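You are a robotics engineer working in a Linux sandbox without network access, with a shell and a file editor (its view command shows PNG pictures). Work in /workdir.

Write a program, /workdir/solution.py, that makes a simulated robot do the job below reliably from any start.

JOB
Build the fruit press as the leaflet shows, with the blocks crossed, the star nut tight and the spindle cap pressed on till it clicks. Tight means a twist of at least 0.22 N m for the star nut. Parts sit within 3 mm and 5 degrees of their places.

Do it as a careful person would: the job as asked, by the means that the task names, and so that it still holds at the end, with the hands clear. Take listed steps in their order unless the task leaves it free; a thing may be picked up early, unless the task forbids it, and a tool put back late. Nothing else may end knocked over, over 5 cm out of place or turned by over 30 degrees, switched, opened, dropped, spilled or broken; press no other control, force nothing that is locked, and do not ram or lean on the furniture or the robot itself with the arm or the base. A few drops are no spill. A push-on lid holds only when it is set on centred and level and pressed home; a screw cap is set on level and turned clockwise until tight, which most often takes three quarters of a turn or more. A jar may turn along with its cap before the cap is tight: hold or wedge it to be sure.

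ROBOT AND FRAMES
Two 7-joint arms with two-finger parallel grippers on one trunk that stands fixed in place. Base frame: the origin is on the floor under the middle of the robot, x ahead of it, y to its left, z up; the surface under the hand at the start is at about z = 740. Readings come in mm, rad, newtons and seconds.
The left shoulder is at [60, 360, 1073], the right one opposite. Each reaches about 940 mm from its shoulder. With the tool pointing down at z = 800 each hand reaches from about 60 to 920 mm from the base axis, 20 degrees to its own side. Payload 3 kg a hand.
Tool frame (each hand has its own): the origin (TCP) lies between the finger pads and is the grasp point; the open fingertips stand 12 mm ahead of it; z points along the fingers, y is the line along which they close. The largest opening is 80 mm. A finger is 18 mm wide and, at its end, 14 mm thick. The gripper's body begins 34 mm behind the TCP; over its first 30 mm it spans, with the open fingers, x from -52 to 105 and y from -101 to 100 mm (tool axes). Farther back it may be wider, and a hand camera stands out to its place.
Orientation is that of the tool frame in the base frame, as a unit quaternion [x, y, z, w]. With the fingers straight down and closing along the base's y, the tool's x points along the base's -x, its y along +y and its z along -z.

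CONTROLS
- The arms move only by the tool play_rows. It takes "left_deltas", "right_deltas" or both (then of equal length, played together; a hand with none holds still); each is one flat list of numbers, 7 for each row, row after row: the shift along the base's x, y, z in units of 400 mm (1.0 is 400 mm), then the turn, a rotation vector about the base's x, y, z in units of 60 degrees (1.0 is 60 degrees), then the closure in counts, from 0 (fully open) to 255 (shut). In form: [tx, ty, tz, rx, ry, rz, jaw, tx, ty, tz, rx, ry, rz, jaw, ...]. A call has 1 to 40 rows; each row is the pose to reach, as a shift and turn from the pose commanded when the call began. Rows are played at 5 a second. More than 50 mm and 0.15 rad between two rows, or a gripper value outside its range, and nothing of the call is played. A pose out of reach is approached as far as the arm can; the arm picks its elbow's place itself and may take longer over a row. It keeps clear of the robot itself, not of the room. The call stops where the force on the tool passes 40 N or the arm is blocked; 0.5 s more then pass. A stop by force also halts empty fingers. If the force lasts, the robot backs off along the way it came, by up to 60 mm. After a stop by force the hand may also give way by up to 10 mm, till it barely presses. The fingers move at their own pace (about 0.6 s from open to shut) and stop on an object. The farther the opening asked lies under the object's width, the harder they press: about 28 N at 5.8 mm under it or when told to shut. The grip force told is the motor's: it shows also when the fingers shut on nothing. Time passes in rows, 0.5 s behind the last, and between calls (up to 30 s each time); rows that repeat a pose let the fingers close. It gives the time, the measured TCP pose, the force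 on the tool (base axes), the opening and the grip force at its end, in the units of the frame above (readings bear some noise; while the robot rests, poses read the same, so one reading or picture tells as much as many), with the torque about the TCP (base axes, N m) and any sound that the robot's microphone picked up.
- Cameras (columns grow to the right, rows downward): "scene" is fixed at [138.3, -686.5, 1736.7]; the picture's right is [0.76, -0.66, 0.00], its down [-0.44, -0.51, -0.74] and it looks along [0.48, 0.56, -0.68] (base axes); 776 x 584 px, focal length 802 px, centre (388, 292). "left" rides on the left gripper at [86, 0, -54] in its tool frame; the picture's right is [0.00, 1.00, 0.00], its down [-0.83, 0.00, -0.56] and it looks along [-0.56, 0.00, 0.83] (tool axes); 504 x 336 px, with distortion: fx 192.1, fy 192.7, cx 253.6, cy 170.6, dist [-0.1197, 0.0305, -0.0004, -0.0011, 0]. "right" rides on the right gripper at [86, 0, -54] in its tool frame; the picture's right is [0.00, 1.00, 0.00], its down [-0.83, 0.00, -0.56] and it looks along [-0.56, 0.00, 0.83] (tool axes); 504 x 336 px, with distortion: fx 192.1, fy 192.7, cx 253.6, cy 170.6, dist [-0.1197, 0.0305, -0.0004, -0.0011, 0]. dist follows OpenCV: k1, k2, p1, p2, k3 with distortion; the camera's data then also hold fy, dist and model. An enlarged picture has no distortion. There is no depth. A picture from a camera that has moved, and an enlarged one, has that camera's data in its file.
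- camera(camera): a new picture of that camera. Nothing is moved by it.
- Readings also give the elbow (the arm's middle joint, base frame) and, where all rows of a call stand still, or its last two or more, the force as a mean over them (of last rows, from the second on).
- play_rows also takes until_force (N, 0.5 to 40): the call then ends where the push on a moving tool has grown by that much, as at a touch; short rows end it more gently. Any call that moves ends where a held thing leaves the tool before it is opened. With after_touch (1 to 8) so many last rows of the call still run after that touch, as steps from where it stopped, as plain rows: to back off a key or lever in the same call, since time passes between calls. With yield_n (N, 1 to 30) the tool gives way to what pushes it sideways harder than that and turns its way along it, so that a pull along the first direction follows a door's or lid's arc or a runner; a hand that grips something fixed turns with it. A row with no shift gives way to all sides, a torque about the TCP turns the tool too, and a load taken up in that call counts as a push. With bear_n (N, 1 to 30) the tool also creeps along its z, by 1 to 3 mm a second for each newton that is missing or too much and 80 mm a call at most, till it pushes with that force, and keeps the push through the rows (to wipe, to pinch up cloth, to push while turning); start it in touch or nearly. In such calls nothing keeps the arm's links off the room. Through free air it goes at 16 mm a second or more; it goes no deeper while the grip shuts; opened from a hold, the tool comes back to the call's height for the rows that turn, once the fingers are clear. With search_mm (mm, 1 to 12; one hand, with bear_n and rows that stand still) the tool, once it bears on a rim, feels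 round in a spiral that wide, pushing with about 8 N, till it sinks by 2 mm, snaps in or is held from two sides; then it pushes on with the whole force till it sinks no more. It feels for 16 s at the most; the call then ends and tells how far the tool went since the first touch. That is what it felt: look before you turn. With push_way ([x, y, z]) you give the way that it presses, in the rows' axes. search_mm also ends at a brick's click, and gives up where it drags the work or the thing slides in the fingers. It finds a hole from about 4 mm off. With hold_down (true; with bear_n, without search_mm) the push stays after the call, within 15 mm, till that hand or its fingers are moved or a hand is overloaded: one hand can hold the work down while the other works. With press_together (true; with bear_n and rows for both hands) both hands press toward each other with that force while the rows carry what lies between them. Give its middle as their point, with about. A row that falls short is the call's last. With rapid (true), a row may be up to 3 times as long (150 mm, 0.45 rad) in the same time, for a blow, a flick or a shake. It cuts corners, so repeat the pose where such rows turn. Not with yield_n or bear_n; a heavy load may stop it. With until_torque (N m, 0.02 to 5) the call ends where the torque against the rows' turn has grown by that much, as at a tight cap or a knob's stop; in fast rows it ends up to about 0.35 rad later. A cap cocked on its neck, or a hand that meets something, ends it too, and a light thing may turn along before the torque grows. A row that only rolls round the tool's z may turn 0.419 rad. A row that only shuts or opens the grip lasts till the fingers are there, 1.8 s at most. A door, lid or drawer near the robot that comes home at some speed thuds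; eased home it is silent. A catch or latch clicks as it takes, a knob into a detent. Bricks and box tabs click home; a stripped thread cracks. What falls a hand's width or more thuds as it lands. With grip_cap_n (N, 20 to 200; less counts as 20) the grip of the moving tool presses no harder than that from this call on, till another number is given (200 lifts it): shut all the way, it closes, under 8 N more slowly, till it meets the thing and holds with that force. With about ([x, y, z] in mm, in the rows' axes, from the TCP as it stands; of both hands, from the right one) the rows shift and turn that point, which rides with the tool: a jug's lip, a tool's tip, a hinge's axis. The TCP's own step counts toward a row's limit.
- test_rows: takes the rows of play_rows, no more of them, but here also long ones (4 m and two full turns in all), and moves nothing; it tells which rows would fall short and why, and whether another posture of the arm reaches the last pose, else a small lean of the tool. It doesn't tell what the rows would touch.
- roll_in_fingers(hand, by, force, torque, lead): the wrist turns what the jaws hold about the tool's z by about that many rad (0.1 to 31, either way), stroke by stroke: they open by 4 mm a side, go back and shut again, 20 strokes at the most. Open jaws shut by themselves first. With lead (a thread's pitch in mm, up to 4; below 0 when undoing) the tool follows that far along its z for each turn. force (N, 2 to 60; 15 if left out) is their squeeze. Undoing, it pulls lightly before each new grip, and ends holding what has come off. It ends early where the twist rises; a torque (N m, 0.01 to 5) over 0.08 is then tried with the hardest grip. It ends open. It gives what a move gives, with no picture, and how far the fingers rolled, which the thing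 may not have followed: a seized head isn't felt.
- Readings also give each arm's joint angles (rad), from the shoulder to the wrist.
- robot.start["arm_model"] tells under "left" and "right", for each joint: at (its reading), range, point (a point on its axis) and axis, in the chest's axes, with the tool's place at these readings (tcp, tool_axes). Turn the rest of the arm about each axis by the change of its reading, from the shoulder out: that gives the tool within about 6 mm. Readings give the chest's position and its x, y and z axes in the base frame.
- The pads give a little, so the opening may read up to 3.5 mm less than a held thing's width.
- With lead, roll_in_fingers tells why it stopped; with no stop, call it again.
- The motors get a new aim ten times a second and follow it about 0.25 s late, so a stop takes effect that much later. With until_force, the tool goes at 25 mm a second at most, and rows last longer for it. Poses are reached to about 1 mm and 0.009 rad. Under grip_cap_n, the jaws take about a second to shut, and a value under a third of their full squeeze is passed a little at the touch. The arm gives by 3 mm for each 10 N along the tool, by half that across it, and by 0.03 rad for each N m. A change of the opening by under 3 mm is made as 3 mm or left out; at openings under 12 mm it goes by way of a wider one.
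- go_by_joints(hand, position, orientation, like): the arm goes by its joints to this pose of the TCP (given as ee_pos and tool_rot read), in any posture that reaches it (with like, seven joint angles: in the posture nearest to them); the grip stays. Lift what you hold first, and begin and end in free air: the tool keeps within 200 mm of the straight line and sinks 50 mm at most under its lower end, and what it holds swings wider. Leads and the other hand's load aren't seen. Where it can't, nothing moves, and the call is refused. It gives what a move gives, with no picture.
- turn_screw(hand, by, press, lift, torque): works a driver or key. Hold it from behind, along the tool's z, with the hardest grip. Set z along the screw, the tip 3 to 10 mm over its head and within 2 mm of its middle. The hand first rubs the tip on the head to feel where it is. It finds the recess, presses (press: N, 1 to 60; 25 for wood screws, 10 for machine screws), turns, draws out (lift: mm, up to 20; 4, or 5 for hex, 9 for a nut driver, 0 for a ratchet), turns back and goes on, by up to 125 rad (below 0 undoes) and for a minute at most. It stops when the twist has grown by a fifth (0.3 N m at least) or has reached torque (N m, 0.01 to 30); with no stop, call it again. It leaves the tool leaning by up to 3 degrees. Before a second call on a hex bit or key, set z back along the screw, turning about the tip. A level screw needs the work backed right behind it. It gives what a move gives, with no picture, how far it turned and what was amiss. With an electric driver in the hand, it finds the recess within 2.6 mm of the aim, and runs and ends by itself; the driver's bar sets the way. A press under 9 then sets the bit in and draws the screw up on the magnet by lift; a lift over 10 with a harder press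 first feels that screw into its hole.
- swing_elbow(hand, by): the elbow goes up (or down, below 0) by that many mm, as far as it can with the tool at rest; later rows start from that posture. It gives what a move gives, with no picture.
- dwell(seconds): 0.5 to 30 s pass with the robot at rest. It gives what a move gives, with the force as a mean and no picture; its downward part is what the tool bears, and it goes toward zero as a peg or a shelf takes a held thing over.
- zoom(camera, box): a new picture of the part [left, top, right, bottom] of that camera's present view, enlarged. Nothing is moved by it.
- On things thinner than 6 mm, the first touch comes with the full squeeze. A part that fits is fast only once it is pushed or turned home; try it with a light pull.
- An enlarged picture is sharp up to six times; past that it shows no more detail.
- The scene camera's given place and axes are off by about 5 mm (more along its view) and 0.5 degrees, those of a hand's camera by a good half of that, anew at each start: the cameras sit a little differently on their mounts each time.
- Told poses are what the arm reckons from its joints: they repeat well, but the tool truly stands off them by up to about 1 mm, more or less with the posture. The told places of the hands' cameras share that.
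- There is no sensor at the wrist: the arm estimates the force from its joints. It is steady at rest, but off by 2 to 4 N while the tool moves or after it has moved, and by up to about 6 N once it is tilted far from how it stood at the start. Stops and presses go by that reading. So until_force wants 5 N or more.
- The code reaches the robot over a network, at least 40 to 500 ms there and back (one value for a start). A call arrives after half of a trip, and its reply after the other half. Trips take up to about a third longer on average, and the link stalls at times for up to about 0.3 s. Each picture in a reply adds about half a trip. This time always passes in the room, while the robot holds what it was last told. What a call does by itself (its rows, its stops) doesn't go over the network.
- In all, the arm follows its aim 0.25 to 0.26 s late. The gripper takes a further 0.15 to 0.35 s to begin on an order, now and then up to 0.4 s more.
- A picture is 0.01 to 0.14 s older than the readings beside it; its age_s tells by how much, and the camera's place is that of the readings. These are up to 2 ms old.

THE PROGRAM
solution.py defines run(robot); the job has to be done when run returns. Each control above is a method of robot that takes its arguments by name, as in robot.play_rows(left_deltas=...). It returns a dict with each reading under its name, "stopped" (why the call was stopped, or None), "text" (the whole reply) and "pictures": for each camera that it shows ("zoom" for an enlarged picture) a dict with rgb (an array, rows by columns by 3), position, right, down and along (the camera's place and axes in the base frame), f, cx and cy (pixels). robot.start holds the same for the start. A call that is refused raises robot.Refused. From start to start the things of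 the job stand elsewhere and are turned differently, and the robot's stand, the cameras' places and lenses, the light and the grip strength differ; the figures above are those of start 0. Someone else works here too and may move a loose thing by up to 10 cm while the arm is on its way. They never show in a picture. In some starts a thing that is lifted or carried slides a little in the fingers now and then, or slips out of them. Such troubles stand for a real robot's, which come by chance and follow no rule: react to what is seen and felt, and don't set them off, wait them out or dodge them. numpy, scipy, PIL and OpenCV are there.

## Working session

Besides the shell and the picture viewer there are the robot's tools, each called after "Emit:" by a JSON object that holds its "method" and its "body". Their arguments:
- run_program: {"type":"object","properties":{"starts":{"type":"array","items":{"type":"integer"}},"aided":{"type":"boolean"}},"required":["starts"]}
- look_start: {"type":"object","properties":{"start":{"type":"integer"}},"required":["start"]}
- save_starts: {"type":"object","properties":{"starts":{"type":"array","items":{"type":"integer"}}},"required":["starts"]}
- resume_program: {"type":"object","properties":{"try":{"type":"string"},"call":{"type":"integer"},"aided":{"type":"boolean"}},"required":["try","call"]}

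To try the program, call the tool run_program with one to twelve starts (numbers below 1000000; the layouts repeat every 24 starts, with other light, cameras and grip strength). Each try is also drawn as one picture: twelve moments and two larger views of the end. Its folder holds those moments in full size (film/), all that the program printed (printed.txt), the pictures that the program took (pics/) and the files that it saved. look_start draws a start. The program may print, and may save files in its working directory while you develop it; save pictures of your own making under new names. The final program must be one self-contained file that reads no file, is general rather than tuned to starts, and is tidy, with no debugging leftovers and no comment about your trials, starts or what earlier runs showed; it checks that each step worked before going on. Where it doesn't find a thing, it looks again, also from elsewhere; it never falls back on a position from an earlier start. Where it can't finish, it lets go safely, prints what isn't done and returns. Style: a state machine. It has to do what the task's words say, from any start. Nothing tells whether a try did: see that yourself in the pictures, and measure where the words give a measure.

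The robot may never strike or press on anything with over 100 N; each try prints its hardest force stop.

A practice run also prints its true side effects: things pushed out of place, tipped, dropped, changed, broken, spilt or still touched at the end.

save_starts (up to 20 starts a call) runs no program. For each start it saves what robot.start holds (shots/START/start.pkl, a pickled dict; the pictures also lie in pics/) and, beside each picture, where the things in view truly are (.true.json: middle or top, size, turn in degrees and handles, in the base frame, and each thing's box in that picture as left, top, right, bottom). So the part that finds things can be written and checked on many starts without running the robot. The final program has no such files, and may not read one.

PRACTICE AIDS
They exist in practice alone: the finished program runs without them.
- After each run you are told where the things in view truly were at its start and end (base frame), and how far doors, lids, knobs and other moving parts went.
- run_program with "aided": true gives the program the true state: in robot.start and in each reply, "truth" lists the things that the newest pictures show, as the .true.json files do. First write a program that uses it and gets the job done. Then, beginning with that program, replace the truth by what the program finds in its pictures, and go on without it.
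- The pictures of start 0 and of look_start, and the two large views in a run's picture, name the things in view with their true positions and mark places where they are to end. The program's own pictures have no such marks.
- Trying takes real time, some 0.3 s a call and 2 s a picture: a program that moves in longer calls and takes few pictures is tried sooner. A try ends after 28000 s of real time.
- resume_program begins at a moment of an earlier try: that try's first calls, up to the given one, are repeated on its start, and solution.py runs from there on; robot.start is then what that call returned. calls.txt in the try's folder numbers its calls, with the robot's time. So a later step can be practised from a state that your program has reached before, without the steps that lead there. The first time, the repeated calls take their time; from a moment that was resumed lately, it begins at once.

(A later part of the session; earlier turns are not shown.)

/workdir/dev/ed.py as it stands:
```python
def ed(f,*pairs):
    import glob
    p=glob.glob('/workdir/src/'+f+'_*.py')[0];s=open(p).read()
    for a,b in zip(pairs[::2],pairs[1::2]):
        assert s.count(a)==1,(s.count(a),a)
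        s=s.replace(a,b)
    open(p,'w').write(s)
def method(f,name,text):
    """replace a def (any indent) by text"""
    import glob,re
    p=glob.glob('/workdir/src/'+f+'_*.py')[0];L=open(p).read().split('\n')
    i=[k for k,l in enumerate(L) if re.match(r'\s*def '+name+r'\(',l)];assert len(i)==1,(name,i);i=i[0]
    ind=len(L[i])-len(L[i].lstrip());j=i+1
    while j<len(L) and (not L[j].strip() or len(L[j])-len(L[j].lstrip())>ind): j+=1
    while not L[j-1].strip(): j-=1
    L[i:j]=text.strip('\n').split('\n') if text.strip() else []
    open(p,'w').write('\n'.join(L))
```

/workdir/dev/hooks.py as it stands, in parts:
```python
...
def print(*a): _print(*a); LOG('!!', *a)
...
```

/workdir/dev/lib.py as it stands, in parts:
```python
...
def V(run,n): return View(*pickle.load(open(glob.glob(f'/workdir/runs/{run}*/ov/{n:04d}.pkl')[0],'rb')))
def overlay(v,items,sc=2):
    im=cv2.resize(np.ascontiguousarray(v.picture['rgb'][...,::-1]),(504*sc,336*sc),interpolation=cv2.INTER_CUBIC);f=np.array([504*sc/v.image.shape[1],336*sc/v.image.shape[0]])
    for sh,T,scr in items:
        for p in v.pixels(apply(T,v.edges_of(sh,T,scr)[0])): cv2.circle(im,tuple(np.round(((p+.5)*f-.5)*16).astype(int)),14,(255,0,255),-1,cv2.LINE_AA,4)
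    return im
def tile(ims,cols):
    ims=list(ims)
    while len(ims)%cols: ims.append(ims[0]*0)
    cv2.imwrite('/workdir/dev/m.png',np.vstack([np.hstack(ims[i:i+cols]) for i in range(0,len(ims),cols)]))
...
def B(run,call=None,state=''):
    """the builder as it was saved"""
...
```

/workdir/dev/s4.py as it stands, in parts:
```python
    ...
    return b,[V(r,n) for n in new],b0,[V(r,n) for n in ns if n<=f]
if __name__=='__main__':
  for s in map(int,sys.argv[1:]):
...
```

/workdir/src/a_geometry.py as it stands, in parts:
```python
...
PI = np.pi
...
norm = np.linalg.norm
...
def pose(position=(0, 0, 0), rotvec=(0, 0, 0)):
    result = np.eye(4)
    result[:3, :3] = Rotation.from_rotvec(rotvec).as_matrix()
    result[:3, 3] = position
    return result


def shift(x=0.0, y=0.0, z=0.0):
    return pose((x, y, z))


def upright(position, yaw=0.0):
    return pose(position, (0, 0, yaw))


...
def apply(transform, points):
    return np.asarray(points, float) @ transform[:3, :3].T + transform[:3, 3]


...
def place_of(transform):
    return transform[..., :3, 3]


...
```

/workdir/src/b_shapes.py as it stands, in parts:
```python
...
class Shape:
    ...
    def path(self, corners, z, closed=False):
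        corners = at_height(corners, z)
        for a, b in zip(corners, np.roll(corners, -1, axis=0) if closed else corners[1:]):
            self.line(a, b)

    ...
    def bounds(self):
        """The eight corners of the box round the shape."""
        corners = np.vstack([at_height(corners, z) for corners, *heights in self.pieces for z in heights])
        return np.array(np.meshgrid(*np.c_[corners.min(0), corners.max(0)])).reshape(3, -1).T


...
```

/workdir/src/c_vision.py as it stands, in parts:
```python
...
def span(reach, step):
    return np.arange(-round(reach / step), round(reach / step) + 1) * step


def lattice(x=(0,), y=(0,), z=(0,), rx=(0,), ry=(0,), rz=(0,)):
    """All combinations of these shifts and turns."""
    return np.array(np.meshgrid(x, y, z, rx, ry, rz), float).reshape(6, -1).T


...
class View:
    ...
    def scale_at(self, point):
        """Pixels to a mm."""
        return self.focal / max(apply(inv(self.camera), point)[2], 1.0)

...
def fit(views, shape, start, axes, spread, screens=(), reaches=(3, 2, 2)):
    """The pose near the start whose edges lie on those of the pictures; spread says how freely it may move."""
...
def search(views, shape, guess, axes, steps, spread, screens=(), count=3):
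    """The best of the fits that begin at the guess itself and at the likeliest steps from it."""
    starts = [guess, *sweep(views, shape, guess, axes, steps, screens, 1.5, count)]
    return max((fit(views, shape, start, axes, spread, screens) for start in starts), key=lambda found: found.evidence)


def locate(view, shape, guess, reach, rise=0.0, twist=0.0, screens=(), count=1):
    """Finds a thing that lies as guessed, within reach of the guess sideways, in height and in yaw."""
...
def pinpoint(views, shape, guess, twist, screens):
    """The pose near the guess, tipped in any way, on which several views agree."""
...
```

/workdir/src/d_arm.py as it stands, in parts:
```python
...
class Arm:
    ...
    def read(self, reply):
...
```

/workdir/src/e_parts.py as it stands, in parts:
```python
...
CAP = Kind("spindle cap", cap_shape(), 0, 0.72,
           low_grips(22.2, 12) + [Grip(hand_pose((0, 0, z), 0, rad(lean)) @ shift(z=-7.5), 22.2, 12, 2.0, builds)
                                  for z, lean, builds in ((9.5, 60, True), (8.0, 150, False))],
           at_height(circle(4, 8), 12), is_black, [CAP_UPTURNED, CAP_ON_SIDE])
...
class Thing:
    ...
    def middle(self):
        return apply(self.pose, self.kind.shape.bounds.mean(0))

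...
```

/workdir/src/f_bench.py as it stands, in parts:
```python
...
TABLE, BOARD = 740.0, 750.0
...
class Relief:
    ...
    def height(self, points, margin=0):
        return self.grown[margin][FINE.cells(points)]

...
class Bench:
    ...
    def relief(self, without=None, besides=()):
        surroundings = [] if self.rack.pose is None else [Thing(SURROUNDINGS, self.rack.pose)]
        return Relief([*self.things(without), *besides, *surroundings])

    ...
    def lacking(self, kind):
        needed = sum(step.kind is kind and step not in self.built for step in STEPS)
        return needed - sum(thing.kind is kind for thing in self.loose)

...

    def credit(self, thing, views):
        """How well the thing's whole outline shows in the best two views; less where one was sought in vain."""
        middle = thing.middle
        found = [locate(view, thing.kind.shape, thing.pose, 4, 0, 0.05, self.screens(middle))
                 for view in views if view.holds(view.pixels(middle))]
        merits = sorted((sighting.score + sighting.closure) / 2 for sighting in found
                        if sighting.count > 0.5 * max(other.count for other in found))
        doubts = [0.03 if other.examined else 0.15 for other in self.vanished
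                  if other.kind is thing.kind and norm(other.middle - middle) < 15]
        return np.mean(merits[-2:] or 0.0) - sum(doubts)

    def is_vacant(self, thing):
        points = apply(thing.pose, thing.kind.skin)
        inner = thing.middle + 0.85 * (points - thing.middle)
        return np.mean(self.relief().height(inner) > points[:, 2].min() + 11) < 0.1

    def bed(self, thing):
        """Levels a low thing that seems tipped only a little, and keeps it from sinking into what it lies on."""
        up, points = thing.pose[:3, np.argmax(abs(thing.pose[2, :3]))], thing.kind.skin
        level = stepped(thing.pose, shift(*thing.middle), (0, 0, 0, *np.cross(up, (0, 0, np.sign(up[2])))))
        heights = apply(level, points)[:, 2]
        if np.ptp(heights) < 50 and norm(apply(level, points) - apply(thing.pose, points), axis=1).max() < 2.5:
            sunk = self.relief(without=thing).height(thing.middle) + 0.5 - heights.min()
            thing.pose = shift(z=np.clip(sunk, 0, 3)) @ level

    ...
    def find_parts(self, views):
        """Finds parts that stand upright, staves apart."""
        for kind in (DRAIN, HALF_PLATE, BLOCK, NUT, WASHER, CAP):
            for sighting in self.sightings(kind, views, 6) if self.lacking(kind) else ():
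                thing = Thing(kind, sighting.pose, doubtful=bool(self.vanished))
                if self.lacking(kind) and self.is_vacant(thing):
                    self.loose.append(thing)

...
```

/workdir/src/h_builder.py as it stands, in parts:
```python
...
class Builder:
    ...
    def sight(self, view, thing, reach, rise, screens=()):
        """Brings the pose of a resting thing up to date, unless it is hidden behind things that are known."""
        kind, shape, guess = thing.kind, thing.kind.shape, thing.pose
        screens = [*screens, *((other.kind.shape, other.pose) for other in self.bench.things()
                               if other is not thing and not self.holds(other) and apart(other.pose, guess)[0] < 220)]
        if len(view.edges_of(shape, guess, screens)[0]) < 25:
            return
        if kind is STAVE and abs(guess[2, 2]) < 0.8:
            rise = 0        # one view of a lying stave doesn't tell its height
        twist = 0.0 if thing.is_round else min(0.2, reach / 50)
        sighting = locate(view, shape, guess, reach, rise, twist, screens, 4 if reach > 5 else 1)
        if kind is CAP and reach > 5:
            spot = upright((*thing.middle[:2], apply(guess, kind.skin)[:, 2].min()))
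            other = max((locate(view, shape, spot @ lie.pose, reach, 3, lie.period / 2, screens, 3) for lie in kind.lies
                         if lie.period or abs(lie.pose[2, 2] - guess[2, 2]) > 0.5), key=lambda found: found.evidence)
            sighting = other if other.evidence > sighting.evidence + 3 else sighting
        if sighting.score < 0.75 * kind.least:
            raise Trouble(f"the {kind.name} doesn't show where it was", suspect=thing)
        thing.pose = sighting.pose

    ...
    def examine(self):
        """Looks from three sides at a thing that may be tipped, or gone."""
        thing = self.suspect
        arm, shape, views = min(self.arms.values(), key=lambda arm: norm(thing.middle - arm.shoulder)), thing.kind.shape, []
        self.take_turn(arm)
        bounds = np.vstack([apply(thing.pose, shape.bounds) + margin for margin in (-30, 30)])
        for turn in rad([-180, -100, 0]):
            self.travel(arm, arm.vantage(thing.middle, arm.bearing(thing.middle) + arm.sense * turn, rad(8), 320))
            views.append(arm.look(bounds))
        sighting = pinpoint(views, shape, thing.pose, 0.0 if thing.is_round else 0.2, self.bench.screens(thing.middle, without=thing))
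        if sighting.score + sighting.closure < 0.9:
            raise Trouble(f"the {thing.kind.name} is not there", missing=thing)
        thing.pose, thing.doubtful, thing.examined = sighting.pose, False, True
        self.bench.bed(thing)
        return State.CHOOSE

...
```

View /workdir/dev/m.png

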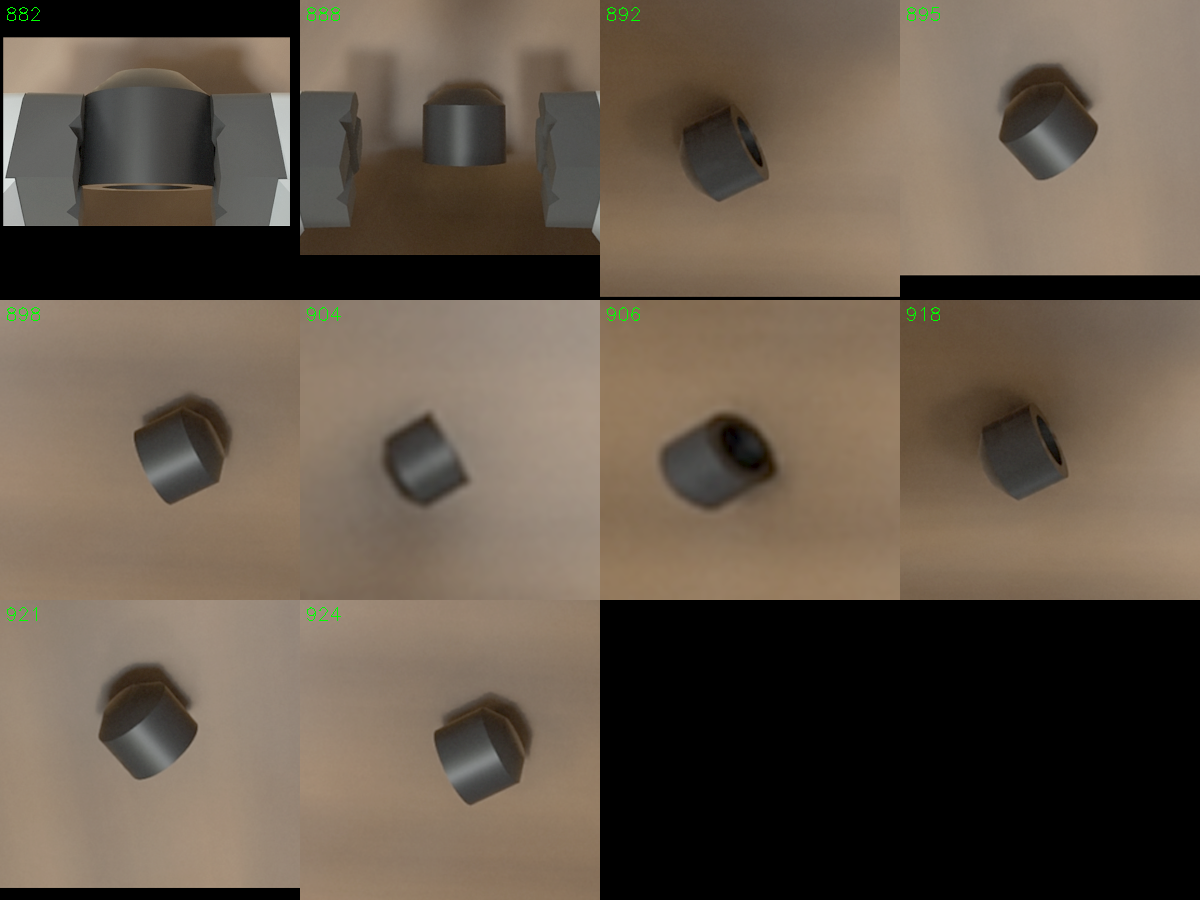

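```bash
cd /workdir; sed -n 112,150p src/c_vision.py; grep -c "" src/c_vision.py; for d in runs/03[3-9]_* runs/040_*; do grep -H -E "PICK .* spindle cap .*grip [567] " $d/log.txt | cut -c1-165; done
```

```text
            scores[chosen] = (found * doubled(self.ways(points, tangents, swung))).sum((1, 2))
        return scores

    def directions(self, blur):
        if blur not in self.fields:
            self.fields[blur] = edge_field(self.image, blur)
        return self.fields[blur]

    def nearest_edges(self, pixels, ways, reach):
        """For each pixel, how far across its way an edge lies, and how strong that is."""
        across = turned(ways, PI / 2)
        steps = np.arange(-reach - 1, reach + 1.01, 0.5)
        profile = np.mean([sample(self.image, pixels[:, None] + steps[:, None] * across[:, None] + along * ways[:, None],
                                  cv2.BORDER_REPLICATE, cv2.INTER_CUBIC) for along in (-1.5, 0, 1.5)], axis=0)
        slope = norm(profile[:, 2:] - profile[:, :-2], axis=2)
        before, here, after, steps = slope[:, :-2], slope[:, 1:-1], slope[:, 2:], steps[2:-2]
        merit = np.minimum(here, 25) * np.exp(-(steps / reach) ** 2) * ((here >= before) & (here > after))
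        best = np.arange(len(pixels)), merit.argmax(1)
        bend = np.minimum(before[best] - 2 * here[best] + after[best], -1e-6)
        offsets = steps[best[1]] + 0.25 * np.clip((before[best] - after[best]) / bend, -1, 1)
        return offsets, here[best] * (merit[best] > 0) * (here[best] > 1.5 + 1.5 * self.grain)


def sweep(views, shape, guess, axes, steps, screens=(), blur=1.0, count=1):
    """Of the guess moved by each step, the poses that lie better on edges than all near them."""
    scores = sum(view.agreement(shape, guess, axes, steps, screens, blur) for view in views) - 1e-6 * norm(steps, axis=1)
    steps = steps[np.argsort(-scores)[:400 * count - 399]]
    corners = apply(inv(axes) @ guess, shape.bounds) @ Rotation.from_rotvec(-steps[:, 3:]).as_matrix() + steps[:, None, :3]
    outlines = np.hstack([view.pixels(apply(axes, corners)).reshape(len(steps), -1) for view in views])
    outdone = KDTree(outlines).query_pairs(3.5 * blur, p=np.inf, output_type="ndarray")[:, 1]
    return [stepped(guess, axes, step) for step in np.delete(steps, outdone, axis=0)[:count]]


def fit(views, shape, start, axes, spread, screens=(), reaches=(3, 2, 2)):
    """The pose near the start whose edges lie on those of the pictures; spread says how freely it may move."""
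    seen = [(view, points, tangents) for view in views
            for points, tangents in [view.edges_of(shape, start, screens)] if len(points) >= 8]
    if not seen:
        return Sighting(start, 0.0)
272
runs/033_start51/log.txt:== PICK #871 t1783 cpu220 spindle cap left grip 6 (543.6 230.4 757.2|-177.3 -31.3 -0.0) -> (606.2 436.4 755.6|-26.1 -97.4 -21.9) cost 5.6
runs/033_start51/log.txt:== PICK #905 t1872 cpu247 spindle cap left grip 5 (611.1 441.1 752.2|-22.0 -88.3 -24.9) -> (-0.0 -0.0 178.0|-0.0 0.0 -100.0) cost 3.1
runs/038_start60/log.txt:== PICK #933 t2189 cpu436 spindle cap left grip 5 (845.4 165.5 746.7|-51.5 2.2 -169.6) -> (-0.0 0.0 178.0|-0.0 -0.0 -90.0) cost 5.1
runs/039_start75/log.txt:== PICK #693 t1341 cpu174 spindle cap left grip 6 (543.5 231.4 759.4|-177.3 -31.3 -0.0) -> (643.6 293.8 763.6|-51.8 -89.7 -43.5) cost 5.4
runs/039_start75/log.txt:== PICK #716 t1397 cpu182 spindle cap left grip 5 (649.4 294.2 761.7|-46.3 -81.1 -46.3) -> (-0.0 -0.0 178.0|-0.0 0.0 -100.0) cost 3.0
runs/040_start84/log.txt:== PICK #786 t1508 cpu230 spindle cap left grip 7 (845.9 167.0 746.8|51.4 -1.0 171.1) -> (875.9 197.0 746.8|51.4 -1.0 171.1) cost 3.1
runs/040_start84/log.txt:== PICK #808 t1561 cpu250 spindle cap left grip 7 (876.1 186.9 757.7|-179.1 17.9 -0.0) -> (640.0 180.0 768.5|155.9 90.0 0.0) cost 3.9
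runs/040_start84/log.txt:== PICK #829 t1607 cpu268 spindle cap left grip 6 (640.7 179.4 769.4|-127.3 -127.3 -0.0) -> (623.6 253.8 763.6|-51.8 -89.7 -43.5) cost 5.2
runs/040_start84/log.txt:== PICK #849 t1654 cpu275 spindle cap left grip 5 (625.1 251.9 762.1|-46.2 -81.1 -46.2) -> (0.0 -0.0 178.0|0.0 -0.0 -90.0) cost 2.9
runs/040_start92/log.txt:== PICK #851 t1570 cpu217 spindle cap left grip 7 (899.2 362.1 758.5|-180.0 -0.0 -0.0) -> (660.0 380.0 768.5|137.9 115.7 0.0) cost 4.0
runs/040_start92/log.txt:== PICK #869 t1607 cpu230 spindle cap left grip 6 (660.5 379.5 768.7|103.2 147.4 0.0) -> (643.6 373.8 763.6|-51.8 -89.7 -43.5) cost 5.5
```

```bash
cd /workdir/dev; export OMP_NUM_THREADS=1 OPENBLAS_NUM_THREADS=1; grep -n -B1 -A8 "^def lattice\|^def span" ../src/a_geometry.py; grep -n -A14 "^class Sighting" ../src/c_vision.py; cat > r1.py <<'E'
from lib import *
import re
def in_any_lie(views,kind,spot,reach,screens):
    return [search(views,kind.shape,shift(*spot)@lie.pose,shift(*spot),lattice(span(reach,reach/15),span(reach,reach/15),rz=span(lie.period/2,0.12)),
                   (2,2,1,1e-5,1e-5,0.1 if lie.period else 1e-5),screens,4) for lie in kind.lies]
def show(found): return ' | '.join('%.2f/%.2f e%.0f %s'%(s.score,s.closure,s.evidence,apply(s.pose,(0,0,9)).round(1).tolist()) for s in found)
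if __name__=='__main__':
  for run,ns,spot in [('040_start92',[888],(643,374,750.5)),('040_start92',[892,895,898],(648,383,750.5)),('040_start92',[918,921,924],(641.5,382,750.5)),('040_start92',[918],(641.5,382,750.5)),('040_start92',[921],(641.5,382,750.5))]:
    vs=[V(run,n) for n in ns];t=time.time();f=in_any_lie(vs,CAP,np.array(spot,float),15,[]);print(ns,show(f),'%.1fs'%(time.time()-t),f[2].pose[:3,2].round(2))
    if len(vs)>1:
        s=pinpoint(vs,CAP.shape,f[2].pose,0.2,[]);print('   pin',show([s]),s.pose[:3,2].round(2))
E
python r1.py
```

```text
37:class Sighting:
38-    pose: np.ndarray
39-    score: float        # share of the edges in sight that the picture shows
40-    count: int = 0      # of the edge points in sight
41-    closure: float = 0.0    # the score of the side that shows least
42-
43-    @property
44-    def evidence(self):
45-        return self.count * (self.score - 0.4)
46-
47-
48-class View:
49-    """An undistorted picture from a hand camera."""
50-
51-    def __init__(self, picture, mount, width):
[888] 0.52/0.20 e6 [642.0, 382.4, 759.2] | 0.35/0.08 e-4 [649.9, 384.0, 759.9] | 0.46/0.12 e6 [643.1, 382.9, 761.2] 0.4s [-0.84 -0.55  0.  ]
[892, 895, 898] 0.34/0.18 e-17 [642.3, 382.1, 759.1] | 0.29/0.16 e-42 [644.9, 381.3, 760.5] | 0.82/0.63 e121 [642.1, 382.5, 761.6] 1.4s [-0.5   0.86 -0.  ]
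   pin 0.84/0.64 e127 [642.1, 382.5, 761.6] [-0.5   0.86 -0.01]
[918, 921, 924] 0.37/0.27 e-8 [642.6, 382.1, 759.2] | 0.28/0.20 e-45 [645.2, 381.3, 760.5] | 0.81/0.62 e120 [642.3, 382.6, 761.4] 1.2s [-0.5   0.86 -0.  ]
   pin 0.83/0.62 e125 [642.3, 382.5, 761.4] [-0.5   0.86 -0.01]
[918] 0.37/0.25 e-2 [642.5, 382.0, 759.1] | 0.36/0.16 e-5 [644.5, 382.1, 759.5] | 0.76/0.32 e45 [642.3, 382.5, 761.4] 0.5s [-0.5   0.86  0.  ]
[921] 0.47/0.00 e7 [642.9, 384.4, 759.4] | 0.37/0.00 e-4 [643.4, 386.3, 759.8] | 0.35/0.10 e-6 [645.3, 389.0, 761.6] 0.5s [ 0.55 -0.84  0.  ]
```

```bash
cd /workdir/dev; export OMP_NUM_THREADS=1 OPENBLAS_NUM_THREADS=1; sed -n 98,113p ../src/c_vision.py; cat > r2.py <<'E'
from r1 import *
run='040_start92'
vs=[V(run,n) for n in (892,895,898)]
T=in_any_lie(vs,CAP,np.array((642,382,750.5)),15,[])[2].pose
ims=[]
for n in (888,892,895,898,921,924):
    v=V(run,n);s=fit([v],CAP.shape,T,shift(*apply(T,(0,0,9))),(2,2,1,1e-5,1e-5,.1));print(n,show([s]),s.count,'px/mm %.1f'%v.scale_at(place_of(T)),v.image.shape)
    ims.append(overlay(v,[(CAP.shape,s.pose,[])],1))
tile(ims,3)
E
python r2.py
```

```text
    def agreement(self, shape, guess, axes, steps, screens, blur):
        """How well the shape lies on edges when the guess is moved by each of the steps."""
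        points, tangents = self.edges_of(shape, guess, screens)
        scores = np.zeros(len(steps))
        if len(points) < 8:
            return scores
        few = np.linspace(0, len(points) - 1, min(len(points), 300)).astype(int)
        points, tangents = points[few], tangents[few]
        turns, groups = np.unique(steps[:, 3:], axis=0, return_inverse=True)
        for group, turn in enumerate(turns):
            chosen, swung = groups.ravel() == group, stepped(guess, axes, (0, 0, 0, *turn))
            moved = apply(swung, points) + (steps[chosen, :3] @ axes[:3, :3].T)[:, None]
            found = sample(self.directions(blur), self.pixels(moved))
            scores[chosen] = (found * doubled(self.ways(points, tangents, swung))).sum((1, 2))
        return scores
888 0.35/0.00 e-5 [642.4, 381.9, 761.1] 92 px/mm 4.6 (332, 504, 3)
892 0.80/0.37 e50 [641.9, 382.4, 761.3] 123 px/mm 3.6 (332, 504, 3)
895 0.94/0.88 e46 [642.1, 382.6, 761.6] 85 px/mm 3.5 (332, 504, 3)
898 0.80/0.62 e33 [642.2, 382.7, 761.4] 84 px/mm 2.9 (332, 504, 3)
921 0.94/0.89 e46 [642.2, 382.7, 761.6] 85 px/mm 3.5 (332, 504, 3)
924 0.81/0.66 e34 [642.2, 382.7, 761.7] 84 px/mm 2.9 (332, 504, 3)
```

View /workdir/dev/m.png

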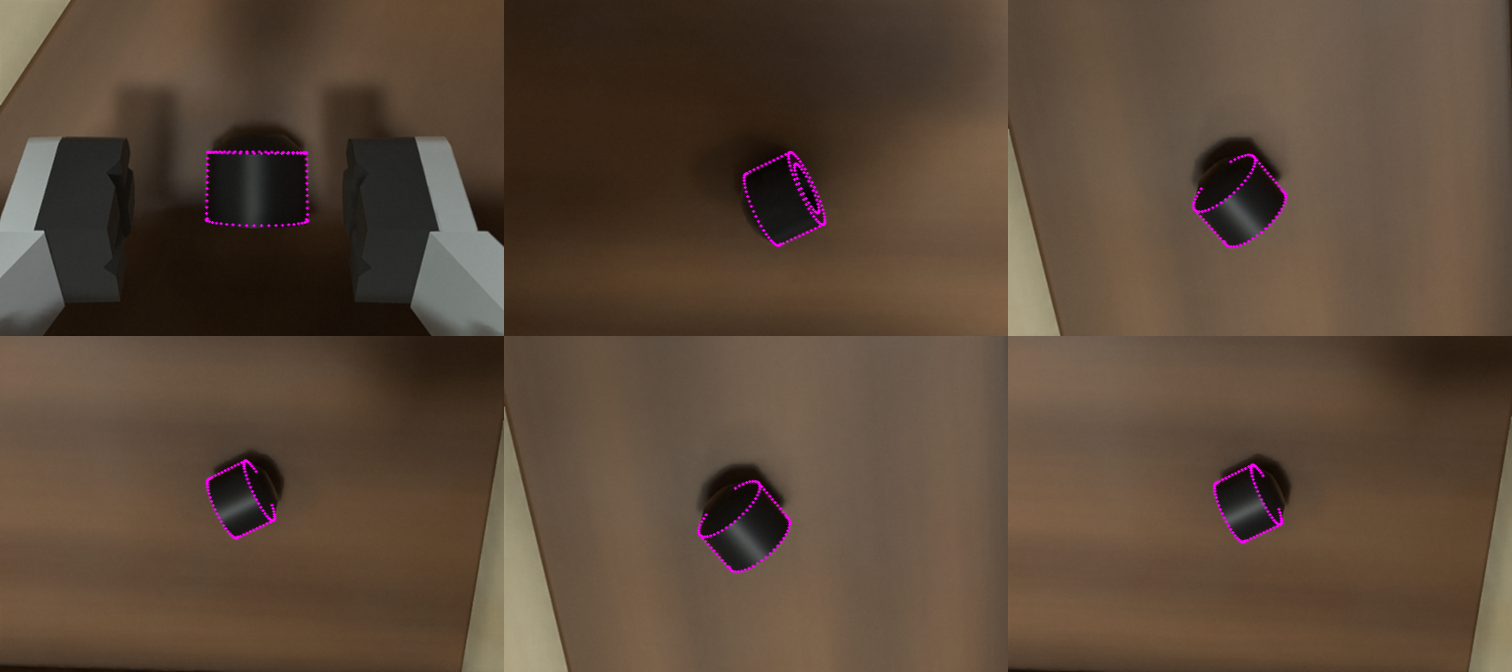

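```bash
cd /workdir/dev; export OMP_NUM_THREADS=1 OPENBLAS_NUM_THREADS=1; sed -n 1,35p ../src/c_vision.py; sed -n 51,66p ../src/c_vision.py; cat > r2.py <<'E'
from r1 import *
run='040_start92'
vs=[V(run,n) for n in (892,895,898)]
T=in_any_lie(vs,CAP,np.array((642,382,750.5)),15,[])[2].pose
v=V(run,888);print(v.grain,v.image[170:200:8,200:215:2].mean(2).round())
s=search([v],CAP.shape,T,shift(*apply(T,(0,0,9))),lattice(span(3,.3),span(3,.3),span(2,.5)),(2,2,1,1e-5,1e-5,.1));print(show([s]))
a=overlay(v,[],3);b=overlay(v,[(CAP.shape,s.pose,[])],3)
tile([np.clip(i[300:760,520:1020].astype(int)*3,0,255).astype(np.uint8) for i in (a,b)],2)
E
python r2.py
```

```text
# ---------------------------------------------------------------------------------------------
# Vision

CAMERA_IN_TOOL = pose((86.2, 0, -53.9), (0, -rad(34.21), 0)) @ upright((0, 0, 0), PI / 2)


def edge_field(image, blur):
    """Edge directions as complex numbers of doubled angle, near 1 in size on any clear edge."""
    if blur > 1:
        image = cv2.GaussianBlur(image, (0, 0), 0.5 * blur)
    dx, dy = (cv2.Sobel(image, cv2.CV_32F, *order) * max(blur, 1) / 8 for order in ((1, 0), (0, 1)))
    xx, yy, xy = (dx * dx).sum(2), (dy * dy).sum(2), (dx * dy).sum(2)
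    scale = cv2.dilate(xx + yy, np.ones((2 * round(blur) + 3,) * 2)) + 4 * np.median(xx + yy) + 4 * max(blur, 1) ** 2
    return cv2.GaussianBlur(np.dstack([(yy - xx) / scale, -2 * xy / scale]), (0, 0), min(blur, 0.3 + 0.7 * blur))


def doubled(tangents):
    angles = 2 * np.arctan2(tangents[..., 1], tangents[..., 0])
    return np.stack([np.cos(angles), np.sin(angles)], axis=-1)


def sample(image, pixels, border=cv2.BORDER_CONSTANT, method=cv2.INTER_LINEAR):
    pixels = np.asarray(pixels, np.float32)
    return cv2.remap(image, pixels[..., 0], pixels[..., 1], method, borderMode=border)


def span(reach, step):
    return np.arange(-round(reach / step), round(reach / step) + 1) * step


def lattice(x=(0,), y=(0,), z=(0,), rx=(0,), ry=(0,), rz=(0,)):
    """All combinations of these shifts and turns."""
    return np.array(np.meshgrid(x, y, z, rx, ry, rz), float).reshape(6, -1).T


    def __init__(self, picture, mount, width):
        told = np.eye(4)
        told[:3] = np.stack([picture[key] for key in ("right", "down", "along", "position")], axis=1)
        self.told = pose(place_of(told), rotvec_of(told))
        self.picture, self.width = picture, width
        self.tool = self.told @ inv(CAMERA_IN_TOOL)
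        self.camera = self.told @ mount
        self.focal, self.centre = picture["f"], np.array([picture["cx"], picture["cy"]]) - 0.5
        self.image = cv2.GaussianBlur(np.asarray(picture["rgb"], np.float32), (0, 0), 0.6)
        self.fields = {}
        self.grain = float(np.median(norm(np.diff(self.image, axis=1), axis=2)))
        self.screens = hand_screens(self.tool, width)

    def pixels(self, points):
        seen = apply(inv(self.camera), points)
        return seen[..., :2] / np.maximum(seen[..., 2:], 1.0) * self.focal + self.centre
0.7597486972808838 [[67. 66. 66. 59. 19. 16. 17. 18.]
 [61. 61. 62. 51. 18. 15. 15. 17.]
 [52. 52. 52. 43. 17. 15. 15. 17.]
 [39. 39. 40. 31. 16. 15. 16. 16.]]
0.74/0.57 e31 [642.6, 381.6, 762.0]
```

View /workdir/dev/m.png

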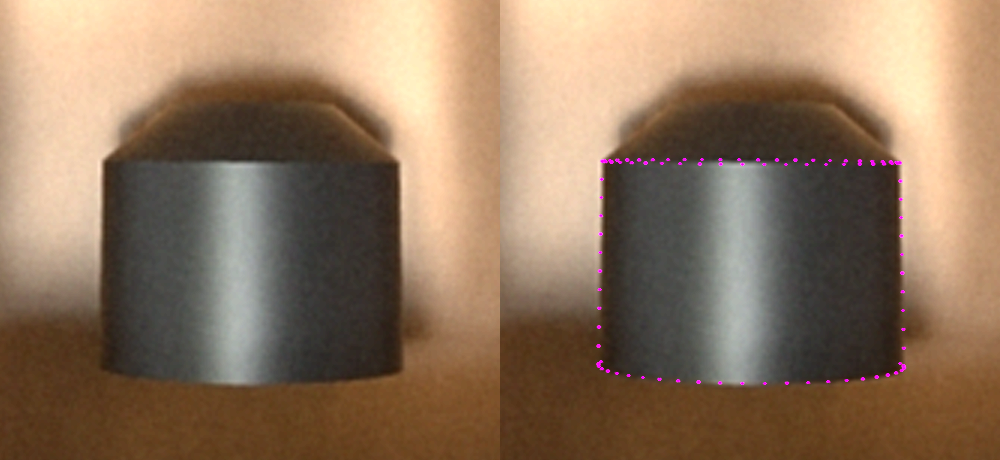

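```bash
cd /workdir/dev; export OMP_NUM_THREADS=1 OPENBLAS_NUM_THREADS=1; python - <<'E'
from ed import *
ed('f','''        doubts = [0.03 if other.examined else 0.15 for other in self.vanished
                  if other.kind is thing.kind and norm(other.middle - middle) < 15]
        return np.mean(merits[-2:] or 0.0) - sum(doubts)
''','''        return np.mean(merits[-2:] or 0.0) - self.doubt(thing)
''',
'''    def credit(self, thing, views):
        """How well the thing's whole outline shows in the best two views; less where one was sought in vain."""''',
'''    def doubt(self, thing):
        """Grows each time that such a thing has been sought in vain as this one seems to lie."""
        return sum(0.03 if other.examined else 0.15 for other in self.vanished if other.kind is thing.kind
                   and norm(other.middle - thing.middle) < 15 and abs(other.pose[2, 2] - thing.pose[2, 2]) < 0.5)

    def credit(self, thing, views):
        """How well the thing's whole outline shows in the best two views, less the doubt."""''',
'''                if self.lacking(kind) and self.is_vacant(thing):''','''                if self.lacking(kind) and self.is_vacant(thing) and self.doubt(thing) < 0.25:''',
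'''    def bed(self, thing):''','''    def best_lie(self, thing, views, reach):
        """Finds a small thing near where it was thought to be, whichever way it has rolled."""
        shape, screens = thing.kind.shape, self.screens(thing.middle, without=thing)
        level = self.relief(without=thing).height(thing.middle)
        spot = (*thing.middle[:2], 0.5 + (level if level < thing.middle[2] else TABLE))
        found = [locate(view, shape, upright(spot, yaw) @ lie.pose, reach, 1, lie.period / 16, screens, 2).pose
                 for view in views for lie in thing.kind.lies for yaw in np.arange(0, lie.period or 0.1, PI / 4)]
        return max((fit(views, shape, where, shift(*place_of(where)), (1, 1, 1, 1e-5, 1e-5, 0.05), screens) for where in found),
                   key=lambda sighting: sighting.evidence)

    def bed(self, thing):''')
ed('h','''            spot = upright((*thing.middle[:2], apply(guess, kind.skin)[:, 2].min()))
            other = max((locate(view, shape, spot @ lie.pose, reach, 3, lie.period / 2, screens, 3) for lie in kind.lies
                         if lie.period or abs(lie.pose[2, 2] - guess[2, 2]) > 0.5), key=lambda found: found.evidence)
''','''            other = self.bench.best_lie(thing, [view], 15)
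''',
'''        sighting = pinpoint(views, shape, thing.pose, 0.0 if thing.is_round else 0.2, self.bench.screens(thing.middle, without=thing))
''','''        guesses = [thing, Thing(CAP, bench.best_lie(thing, views, 15).pose)] if thing.kind is CAP else [thing]
        sighting = max((pinpoint(views, shape, guess.pose, 0.0 if guess.is_round else 0.2, bench.screens(thing.middle, without=thing))
                        for guess in guesses), key=lambda found: found.evidence)
''',
'''        thing = self.suspect
''','''        bench, thing = self.bench, self.suspect
''',"        self.bench.bed(thing)\n","        bench.bed(thing)\n")
E
cat > r3.py <<'E'
from lib import *
import re
# first look of each cap pick, and the look after each set-down of the cap
for d in sorted(glob.glob('/workdir/runs/033_start51')+glob.glob('/workdir/runs/03[89]_*')+glob.glob('/workdir/runs/040_*'))[int(sys.argv[1])::2]:
    run=os.path.basename(d);L=open(d+'/log.txt').read()
    pics=sorted(int(os.path.basename(g)[:4]) for g in glob.glob(d+'/ov/*.pkl'))
    for m in re.finditer(r'== (PICK|SET_DOWN|EXAMINE) #(\d+)(.*?)\n== \w+ #(\d+)',L,re.S):
        pass
    marks=[(m[1],int(m[2])) for m in re.finditer(r'== (\w+) #(\d+)',L)]
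    for (st,n),(_,e) in zip(marks,marks[1:]):
        if st not in('PICK','SET_DOWN') or e==n: continue
        if st=='PICK' and not re.search(r'== PICK #%d \S+ \S+ spindle cap'%n,L): continue
        try: b=B(run+'/',n,st.lower())
        except Exception: continue
        t=b.job.thing
        if t.kind is not CAP: continue
        ks=[k for k in pics if n<k<=e]
        if not ks: continue
        v=V(run,ks[0] if st=='PICK' else ks[-1])
        if st=='SET_DOWN': t.pose=b.job.target;b.held=None
        g=t.pose;t0=time.time()
        try: b.sight(v,t,*((15,3 if t.examined else 10) if st=='PICK' else (8,4)));r='ok'
        except Trouble as x: r='TROUBLE'
        s=fit([v],CAP.shape,t.pose,t.pose,(.1,.1,.1,1e-5,1e-5,1e-5))
        print(run[:3],run[9:],st[:4],n,r,'%.2f'%s.score,'up %.2f->%.2f'%(g[2,2],t.pose[2,2]),(t.middle-apply(g,CAP.shape.bounds.mean(0))).round(1),'z%.1f %.0fs'%(apply(t.pose,CAP.skin)[:,2].min(),time.time()-t0),flush=True)
E
(python r3.py 0 > /tmp/r3a 2>&1 & python r3.py 1 > /tmp/r3b 2>&1; wait); sort /tmp/r3a /tmp/r3b
```

```text
033 51 PICK 864 ok 0.91 up 1.00->-1.00 [-1.5 -1.3 -1.7] z740.3 4s
033 51 PICK 871 ok 0.93 up -1.00->-1.00 [4.2 0.1 2. ] z742.2 4s
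033 51 PICK 905 ok 0.94 up -0.00->-0.00 [-1.2  0.7 -0. ] z741.3 5s
033 51 SET_ 883 ok 0.65 up -0.17->0.00 [ 5.8  3.9 -4.6] z738.7 5s
038 60 PICK 917 ok 0.63 up 1.00->1.00 [0.9 0.5 2.7] z744.7 4s
038 60 PICK 933 ok 0.85 up 0.83->0.83 [-0.1  0.4  0.2] z740.7 3s
038 62 PICK 754 ok 0.93 up 1.00->1.00 [ 0.3 -1.1  0.4] z750.4 4s
038 62 PICK 794 ok 0.99 up 1.00->1.00 [ 0.5 -1.4  0.2] z750.0 4s
038 63 PICK 992 ok 0.85 up 1.00->1.00 [ 0.6 -1.4 -1.9] z740.1 4s
038 64 PICK 1058 ok 0.93 up 1.00->1.00 [-0.4  0.9 -2.1] z739.9 4s
038 65 PICK 805 ok 0.88 up 1.00->1.00 [ 0.2  0.  -1.8] z740.2 4s
038 66 PICK 718 ok 0.92 up 1.00->1.00 [-0.  -0.9  0.1] z750.1 4s
038 67 PICK 118 ok 0.82 up 1.00->1.00 [-0.  -0.1  0.3] z740.1 4s
038 67 PICK 816 ok 0.97 up 1.00->1.00 [ 0.  -0.3  0.1] z750.5 3s
038 67 SET_ 127 ok 0.00 up 1.00->1.00 [0. 0. 0.] z750.0 0s
038 67 SET_ 135 ok 0.00 up 1.00->1.00 [0. 0. 0.] z750.0 0s
038 67 SET_ 143 ok 0.90 up 1.00->1.00 [0.4 0.2 0.4] z750.4 4s
038 69 PICK 701 ok 0.81 up 1.00->1.00 [ 0.7  0.3 -1.4] z740.6 3s
038 70 PICK 695 ok 0.69 up 1.00->1.00 [-0.2  2.2  0.9] z742.9 4s
038 70 PICK 711 ok 0.90 up 0.80->0.80 [-0.5  0.7  0.3] z740.0 4s
038 71 PICK 709 ok 0.81 up 1.00->1.00 [ 1.3 -0.6 -1.3] z740.7 4s
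039 72 PICK 785 ok 0.83 up 1.00->1.00 [0.4 0.3 0.2] z750.2 4s
039 73 PICK 937 ok 0.90 up 1.00->1.00 [-0.7  0.6  0.3] z742.3 4s
039 74 PICK 683 ok 0.92 up 1.00->1.00 [1.  0.2 0.7] z750.7 4s
039 75 PICK 686 ok 0.93 up 1.00->-1.00 [-1.1 -0.3  0.4] z742.4 4s
039 75 PICK 693 ok 0.96 up -1.00->-1.00 [ 3.9  1.2 -1.1] z741.3 5s
039 75 PICK 716 ok 0.99 up -0.00->-0.00 [-1.4  2.6 -0.3] z750.5 6s
039 75 SET_ 705 ok 0.77 up -0.17->-0.00 [ 5.7  0.5 -0.2] z751.0 6s
039 76 PICK 675 ok 0.93 up 1.00->1.00 [-0.   0.4 -1.8] z740.2 3s
039 77 PICK 782 ok 0.87 up 1.00->1.00 [ 0.2 -0.1  0.1] z740.1 4s
039 78 PICK 61 ok 0.93 up 1.00->1.00 [-0.3  0.3 -2.1] z739.9 4s
039 78 PICK 682 ok 0.94 up 1.00->1.00 [-0.2  0.  -0.4] z750.0 4s
039 78 SET_ 72 ok 0.94 up 1.00->1.00 [-0.2  0.2  0.3] z750.3 4s
039 79 PICK 731 ok 0.90 up 1.00->1.00 [ 0.4 -0.1  0.3] z750.3 4s
039 80 PICK 847 ok 0.96 up 1.00->1.00 [-1.  -0.3  0.7] z741.1 4s
039 81 PICK 1107 ok 0.98 up 1.00->1.00 [ 0.2 -0.  -0.4] z750.8 5s
039 81 PICK 68 ok 0.81 up 1.00->1.00 [ 0.8  0.2 -1.6] z740.4 4s
039 81 SET_ 83 ok 0.90 up 1.00->1.00 [-0.1  0.5  1.1] z751.1 4s
039 82 PICK 689 ok 0.88 up 1.00->1.00 [ 0.6 -0.7 -1.2] z740.8 4s
039 85 PICK 1080 ok 0.92 up 1.00->1.00 [-1.2 -0.5  0.2] z740.7 4s
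040 83 PICK 701 ok 0.91 up 1.00->1.00 [-0.3  0.2  0.7] z750.7 3s
040 84 PICK 768 ok 0.70 up 1.00->1.00 [ 0.7 -0.3  2.7] z744.7 4s
040 84 PICK 786 ok 0.61 up 0.83->0.83 [-0.1 -1.  -0.9] z739.8 3s
040 84 PICK 808 ok 0.89 up -1.00->-1.00 [-1.  -0.6  0.7] z741.3 3s
040 84 PICK 829 ok 0.92 up -1.00->-1.00 [-0.5  1.3 -0.8] z751.5 4s
040 84 PICK 849 ok 0.91 up -0.00->-0.00 [-1.   1.2  0.4] z751.6 6s
040 84 SET_ 820 ok 0.91 up -1.00->-1.00 [ 0.7 -0.6  0.8] z752.3 3s
040 84 SET_ 839 ok 0.81 up -0.17->0.00 [ 2.9 -4.4  0.1] z751.3 6s
040 86 PICK 799 ok 0.97 up 1.00->1.00 [ 0.  -1.3  0.3] z750.3 4s
040 87 PICK 795 ok 0.90 up 1.00->1.00 [-0.6  0.4 -1.5] z740.5 4s
040 88 PICK 776 ok 0.87 up 1.00->1.00 [-1.9 -0.7 -2. ] z740.0 3s
040 89 PICK 795 ok 0.92 up 1.00->1.00 [-0.1  0.4  0.5] z741.3 3s
040 90 PICK 747 ok 0.76 up 1.00->1.00 [0.1 0.1 0.6] z750.6 4s
040 91 PICK 61 ok 0.90 up 1.00->1.00 [ 1.4 -0.5 -1. ] z741.0 4s
040 91 PICK 740 ok 1.00 up 1.00->1.00 [ 0.3 -0.1  0.2] z751.2 4s
040 91 SET_ 75 ok 0.97 up 1.00->1.00 [ 0.  -0.5  1. ] z751.0 4s
040 92 PICK 845 ok 0.93 up 1.00->-1.00 [-0.9 -2.2 -0.5] z741.5 4s
040 92 PICK 851 ok 0.91 up -1.00->-1.00 [-0.3  0.2  0. ] z741.6 4s
040 92 PICK 869 ok 0.89 up -1.00->-1.00 [-0.5  1.4 -0.4] z751.3 5s
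040 92 SET_ 859 ok 0.93 up -1.00->-1.00 [ 0.5 -0.5  0.2] z751.7 4s
040 92 SET_ 878 ok 0.59 up -0.17->0.00 [ 6.1 -1.7  0.5] z751.7 6s
040 93 PICK 776 ok 0.88 up 1.00->1.00 [-0.9  0.8 -0.5] z741.5 3s
040 94 PICK 718 ok 0.72 up 1.00->1.00 [-0.6  1.6  1.3] z743.3 4s
040 94 PICK 734 ok 0.90 up 0.80->0.80 [-0.2  1.3  0.2] z740.0 4s
040 95 PICK 863 ok 0.84 up 1.00->1.00 [-0.4 -0.1  0.6] z741.1 3s
```

```bash
cd /workdir/dev; export OMP_NUM_THREADS=1 OPENBLAS_NUM_THREADS=1; python - <<'E'
from ed import *
ed('h','''        if kind is CAP and reach > 5:
''','''        if kind is CAP and reach > 5 and not thing.examined:
''','''            sighting = other if other.evidence > sighting.evidence + 3 else sighting
''','''            sighting = other if other.evidence > sighting.evidence + 3 else sighting
            thing.doubtful |= abs(sighting.pose[2, 2]) < 0.8    # one view may mix up the ends of a lying cap
''')
E
cat > r4.py <<'E'
from lib import *
import re
for d in sorted(glob.glob('/workdir/runs/033_start51')+glob.glob('/workdir/runs/03[89]_*')+glob.glob('/workdir/runs/040_*'))[int(sys.argv[1])::2]:
    run=os.path.basename(d);L=open(d+'/log.txt').read()
    pics=sorted(int(os.path.basename(g)[:4]) for g in glob.glob(d+'/ov/*.pkl'))
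    marks=[(m[1],int(m[2])) for m in re.finditer(r'== (\w+) #(\d+)',L)];done=0
    for (st,n),(_,e) in zip(marks,marks[1:]):
        if st!='EXAMINE' or e==n or done>3: continue
        try: b=B(run+'/',n,st.lower())
        except Exception: continue
        t=b.suspect;bench=b.bench
        if t.kind is not CAP: continue
        done+=1
        views=[V(run,k) for k in pics if n<k<=e];t0=time.time()
        gs=[t,Thing(CAP,bench.best_lie(t,views,15).pose)]
        F=[pinpoint(views,CAP.shape,g.pose,0.0 if g.is_round else 0.2,bench.screens(t.middle,without=t)) for g in gs]
        print(run[:3],run[9:],n,' | '.join('%.2f/%.2f e%.0f %s ax%s'%(s.score,s.closure,s.evidence,apply(s.pose,(0,0,9)).round(1).tolist(),s.pose[:3,2].round(2).tolist()) for s in F),'%.0fs'%(time.time()-t0),flush=True)
E
(python r4.py 0 > /tmp/r3a 2>&1 & python r4.py 1 > /tmp/r3b 2>&1; wait); sort /tmp/r3a /tmp/r3b
```

```text
033 51 895 0.76/0.40 e106 [603.3, 445.5, 752.2] ax[-0.87, 0.5, -0.0] | 0.78/0.35 e110 [603.3, 445.6, 752.2] ax[-0.87, 0.5, -0.0] 36s
038 60 925 0.70/0.43 e82 [850.4, 165.4, 754.1] ax[0.56, -0.01, 0.83] | 0.69/0.44 e79 [850.4, 165.4, 754.1] ax[0.55, -0.01, 0.83] 17s
038 62 783 0.91/0.83 e140 [608.6, 165.3, 758.8] ax[0.0, -0.0, 1.0] | 0.93/0.87 e145 [608.6, 165.3, 758.8] ax[0.0, -0.0, 1.0] 18s
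038 67 108 0.78/0.56 e104 [567.0, 49.5, 749.1] ax[0.01, 0.02, 1.0] | 0.79/0.53 e106 [567.1, 49.5, 749.1] ax[0.01, 0.02, 1.0] 20s
038 70 702 0.89/0.80 e134 [579.9, 481.2, 753.5] ax[-0.27, 0.53, 0.8] | 0.91/0.81 e138 [579.9, 481.2, 753.5] ax[-0.27, 0.53, 0.8] 18s
039 77 771 0.96/0.92 e153 [623.8, 415.7, 749.1] ax[0.0, -0.01, 1.0] | 0.97/0.93 e155 [623.8, 415.7, 749.1] ax[0.0, -0.01, 1.0] 16s
039 80 836 0.79/0.68 e108 [917.4, 385.4, 749.4] ax[-0.03, -0.03, 1.0] | 0.78/0.65 e105 [917.4, 385.4, 749.4] ax[-0.04, -0.03, 1.0] 16s
039 85 1069 0.90/0.79 e136 [908.6, 299.1, 749.5] ax[-0.01, -0.01, 1.0] | 0.89/0.83 e134 [908.6, 299.1, 749.5] ax[-0.01, -0.01, 1.0] 16s
040 84 778 0.88/0.82 e131 [850.8, 166.8, 754.3] ax[0.55, -0.02, 0.83] | 0.88/0.82 e132 [850.8, 166.8, 754.3] ax[0.55, -0.02, 0.83] 18s
040 84 798 0.88/0.79 e176 [876.1, 186.9, 748.7] ax[0.0, 0.01, -1.0] | 0.88/0.77 e177 [876.1, 186.9, 748.7] ax[0.0, 0.01, -1.0] 20s
040 89 784 0.80/0.69 e111 [634.0, 550.4, 749.8] ax[0.0, 0.0, 1.0] | 0.81/0.71 e113 [634.0, 550.4, 749.8] ax[0.0, 0.0, 1.0] 17s
040 92 888 0.34/0.14 e-19 [645.9, 380.2, 751.2] ax[-0.84, -0.48, 0.26] | 0.84/0.64 e127 [642.1, 382.5, 761.6] ax[-0.5, 0.86, -0.01] 36s
040 92 913 0.42/0.27 e5 [643.0, 381.7, 761.5] ax[-0.38, 0.04, 0.92] | 0.83/0.62 e125 [642.3, 382.5, 761.4] ax[-0.5, 0.86, -0.01] 27s
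040 92 939 0.40/0.23 e1 [642.8, 381.7, 759.4] ax[-0.15, 0.13, 0.98] | 0.84/0.65 e128 [642.2, 382.7, 761.5] ax[-0.5, 0.86, -0.0] 25s
040 92 965 0.44/0.25 e10 [644.6, 381.8, 756.1] ax[-0.24, 0.11, 0.96] | 0.86/0.65 e133 [642.2, 382.5, 761.5] ax[-0.5, 0.86, -0.01] 26s
040 94 725 0.82/0.64 e114 [579.0, 479.5, 753.6] ax[-0.27, 0.53, 0.8] | 0.82/0.61 e116 [579.0, 479.5, 753.6] ax[-0.27, 0.53, 0.8] 18s
040 95 851 0.89/0.82 e133 [564.9, 176.3, 749.3] ax[-0.0, -0.01, 1.0] | 0.89/0.82 e134 [564.9, 176.3, 749.3] ax[-0.0, -0.01, 1.0] 17s
```

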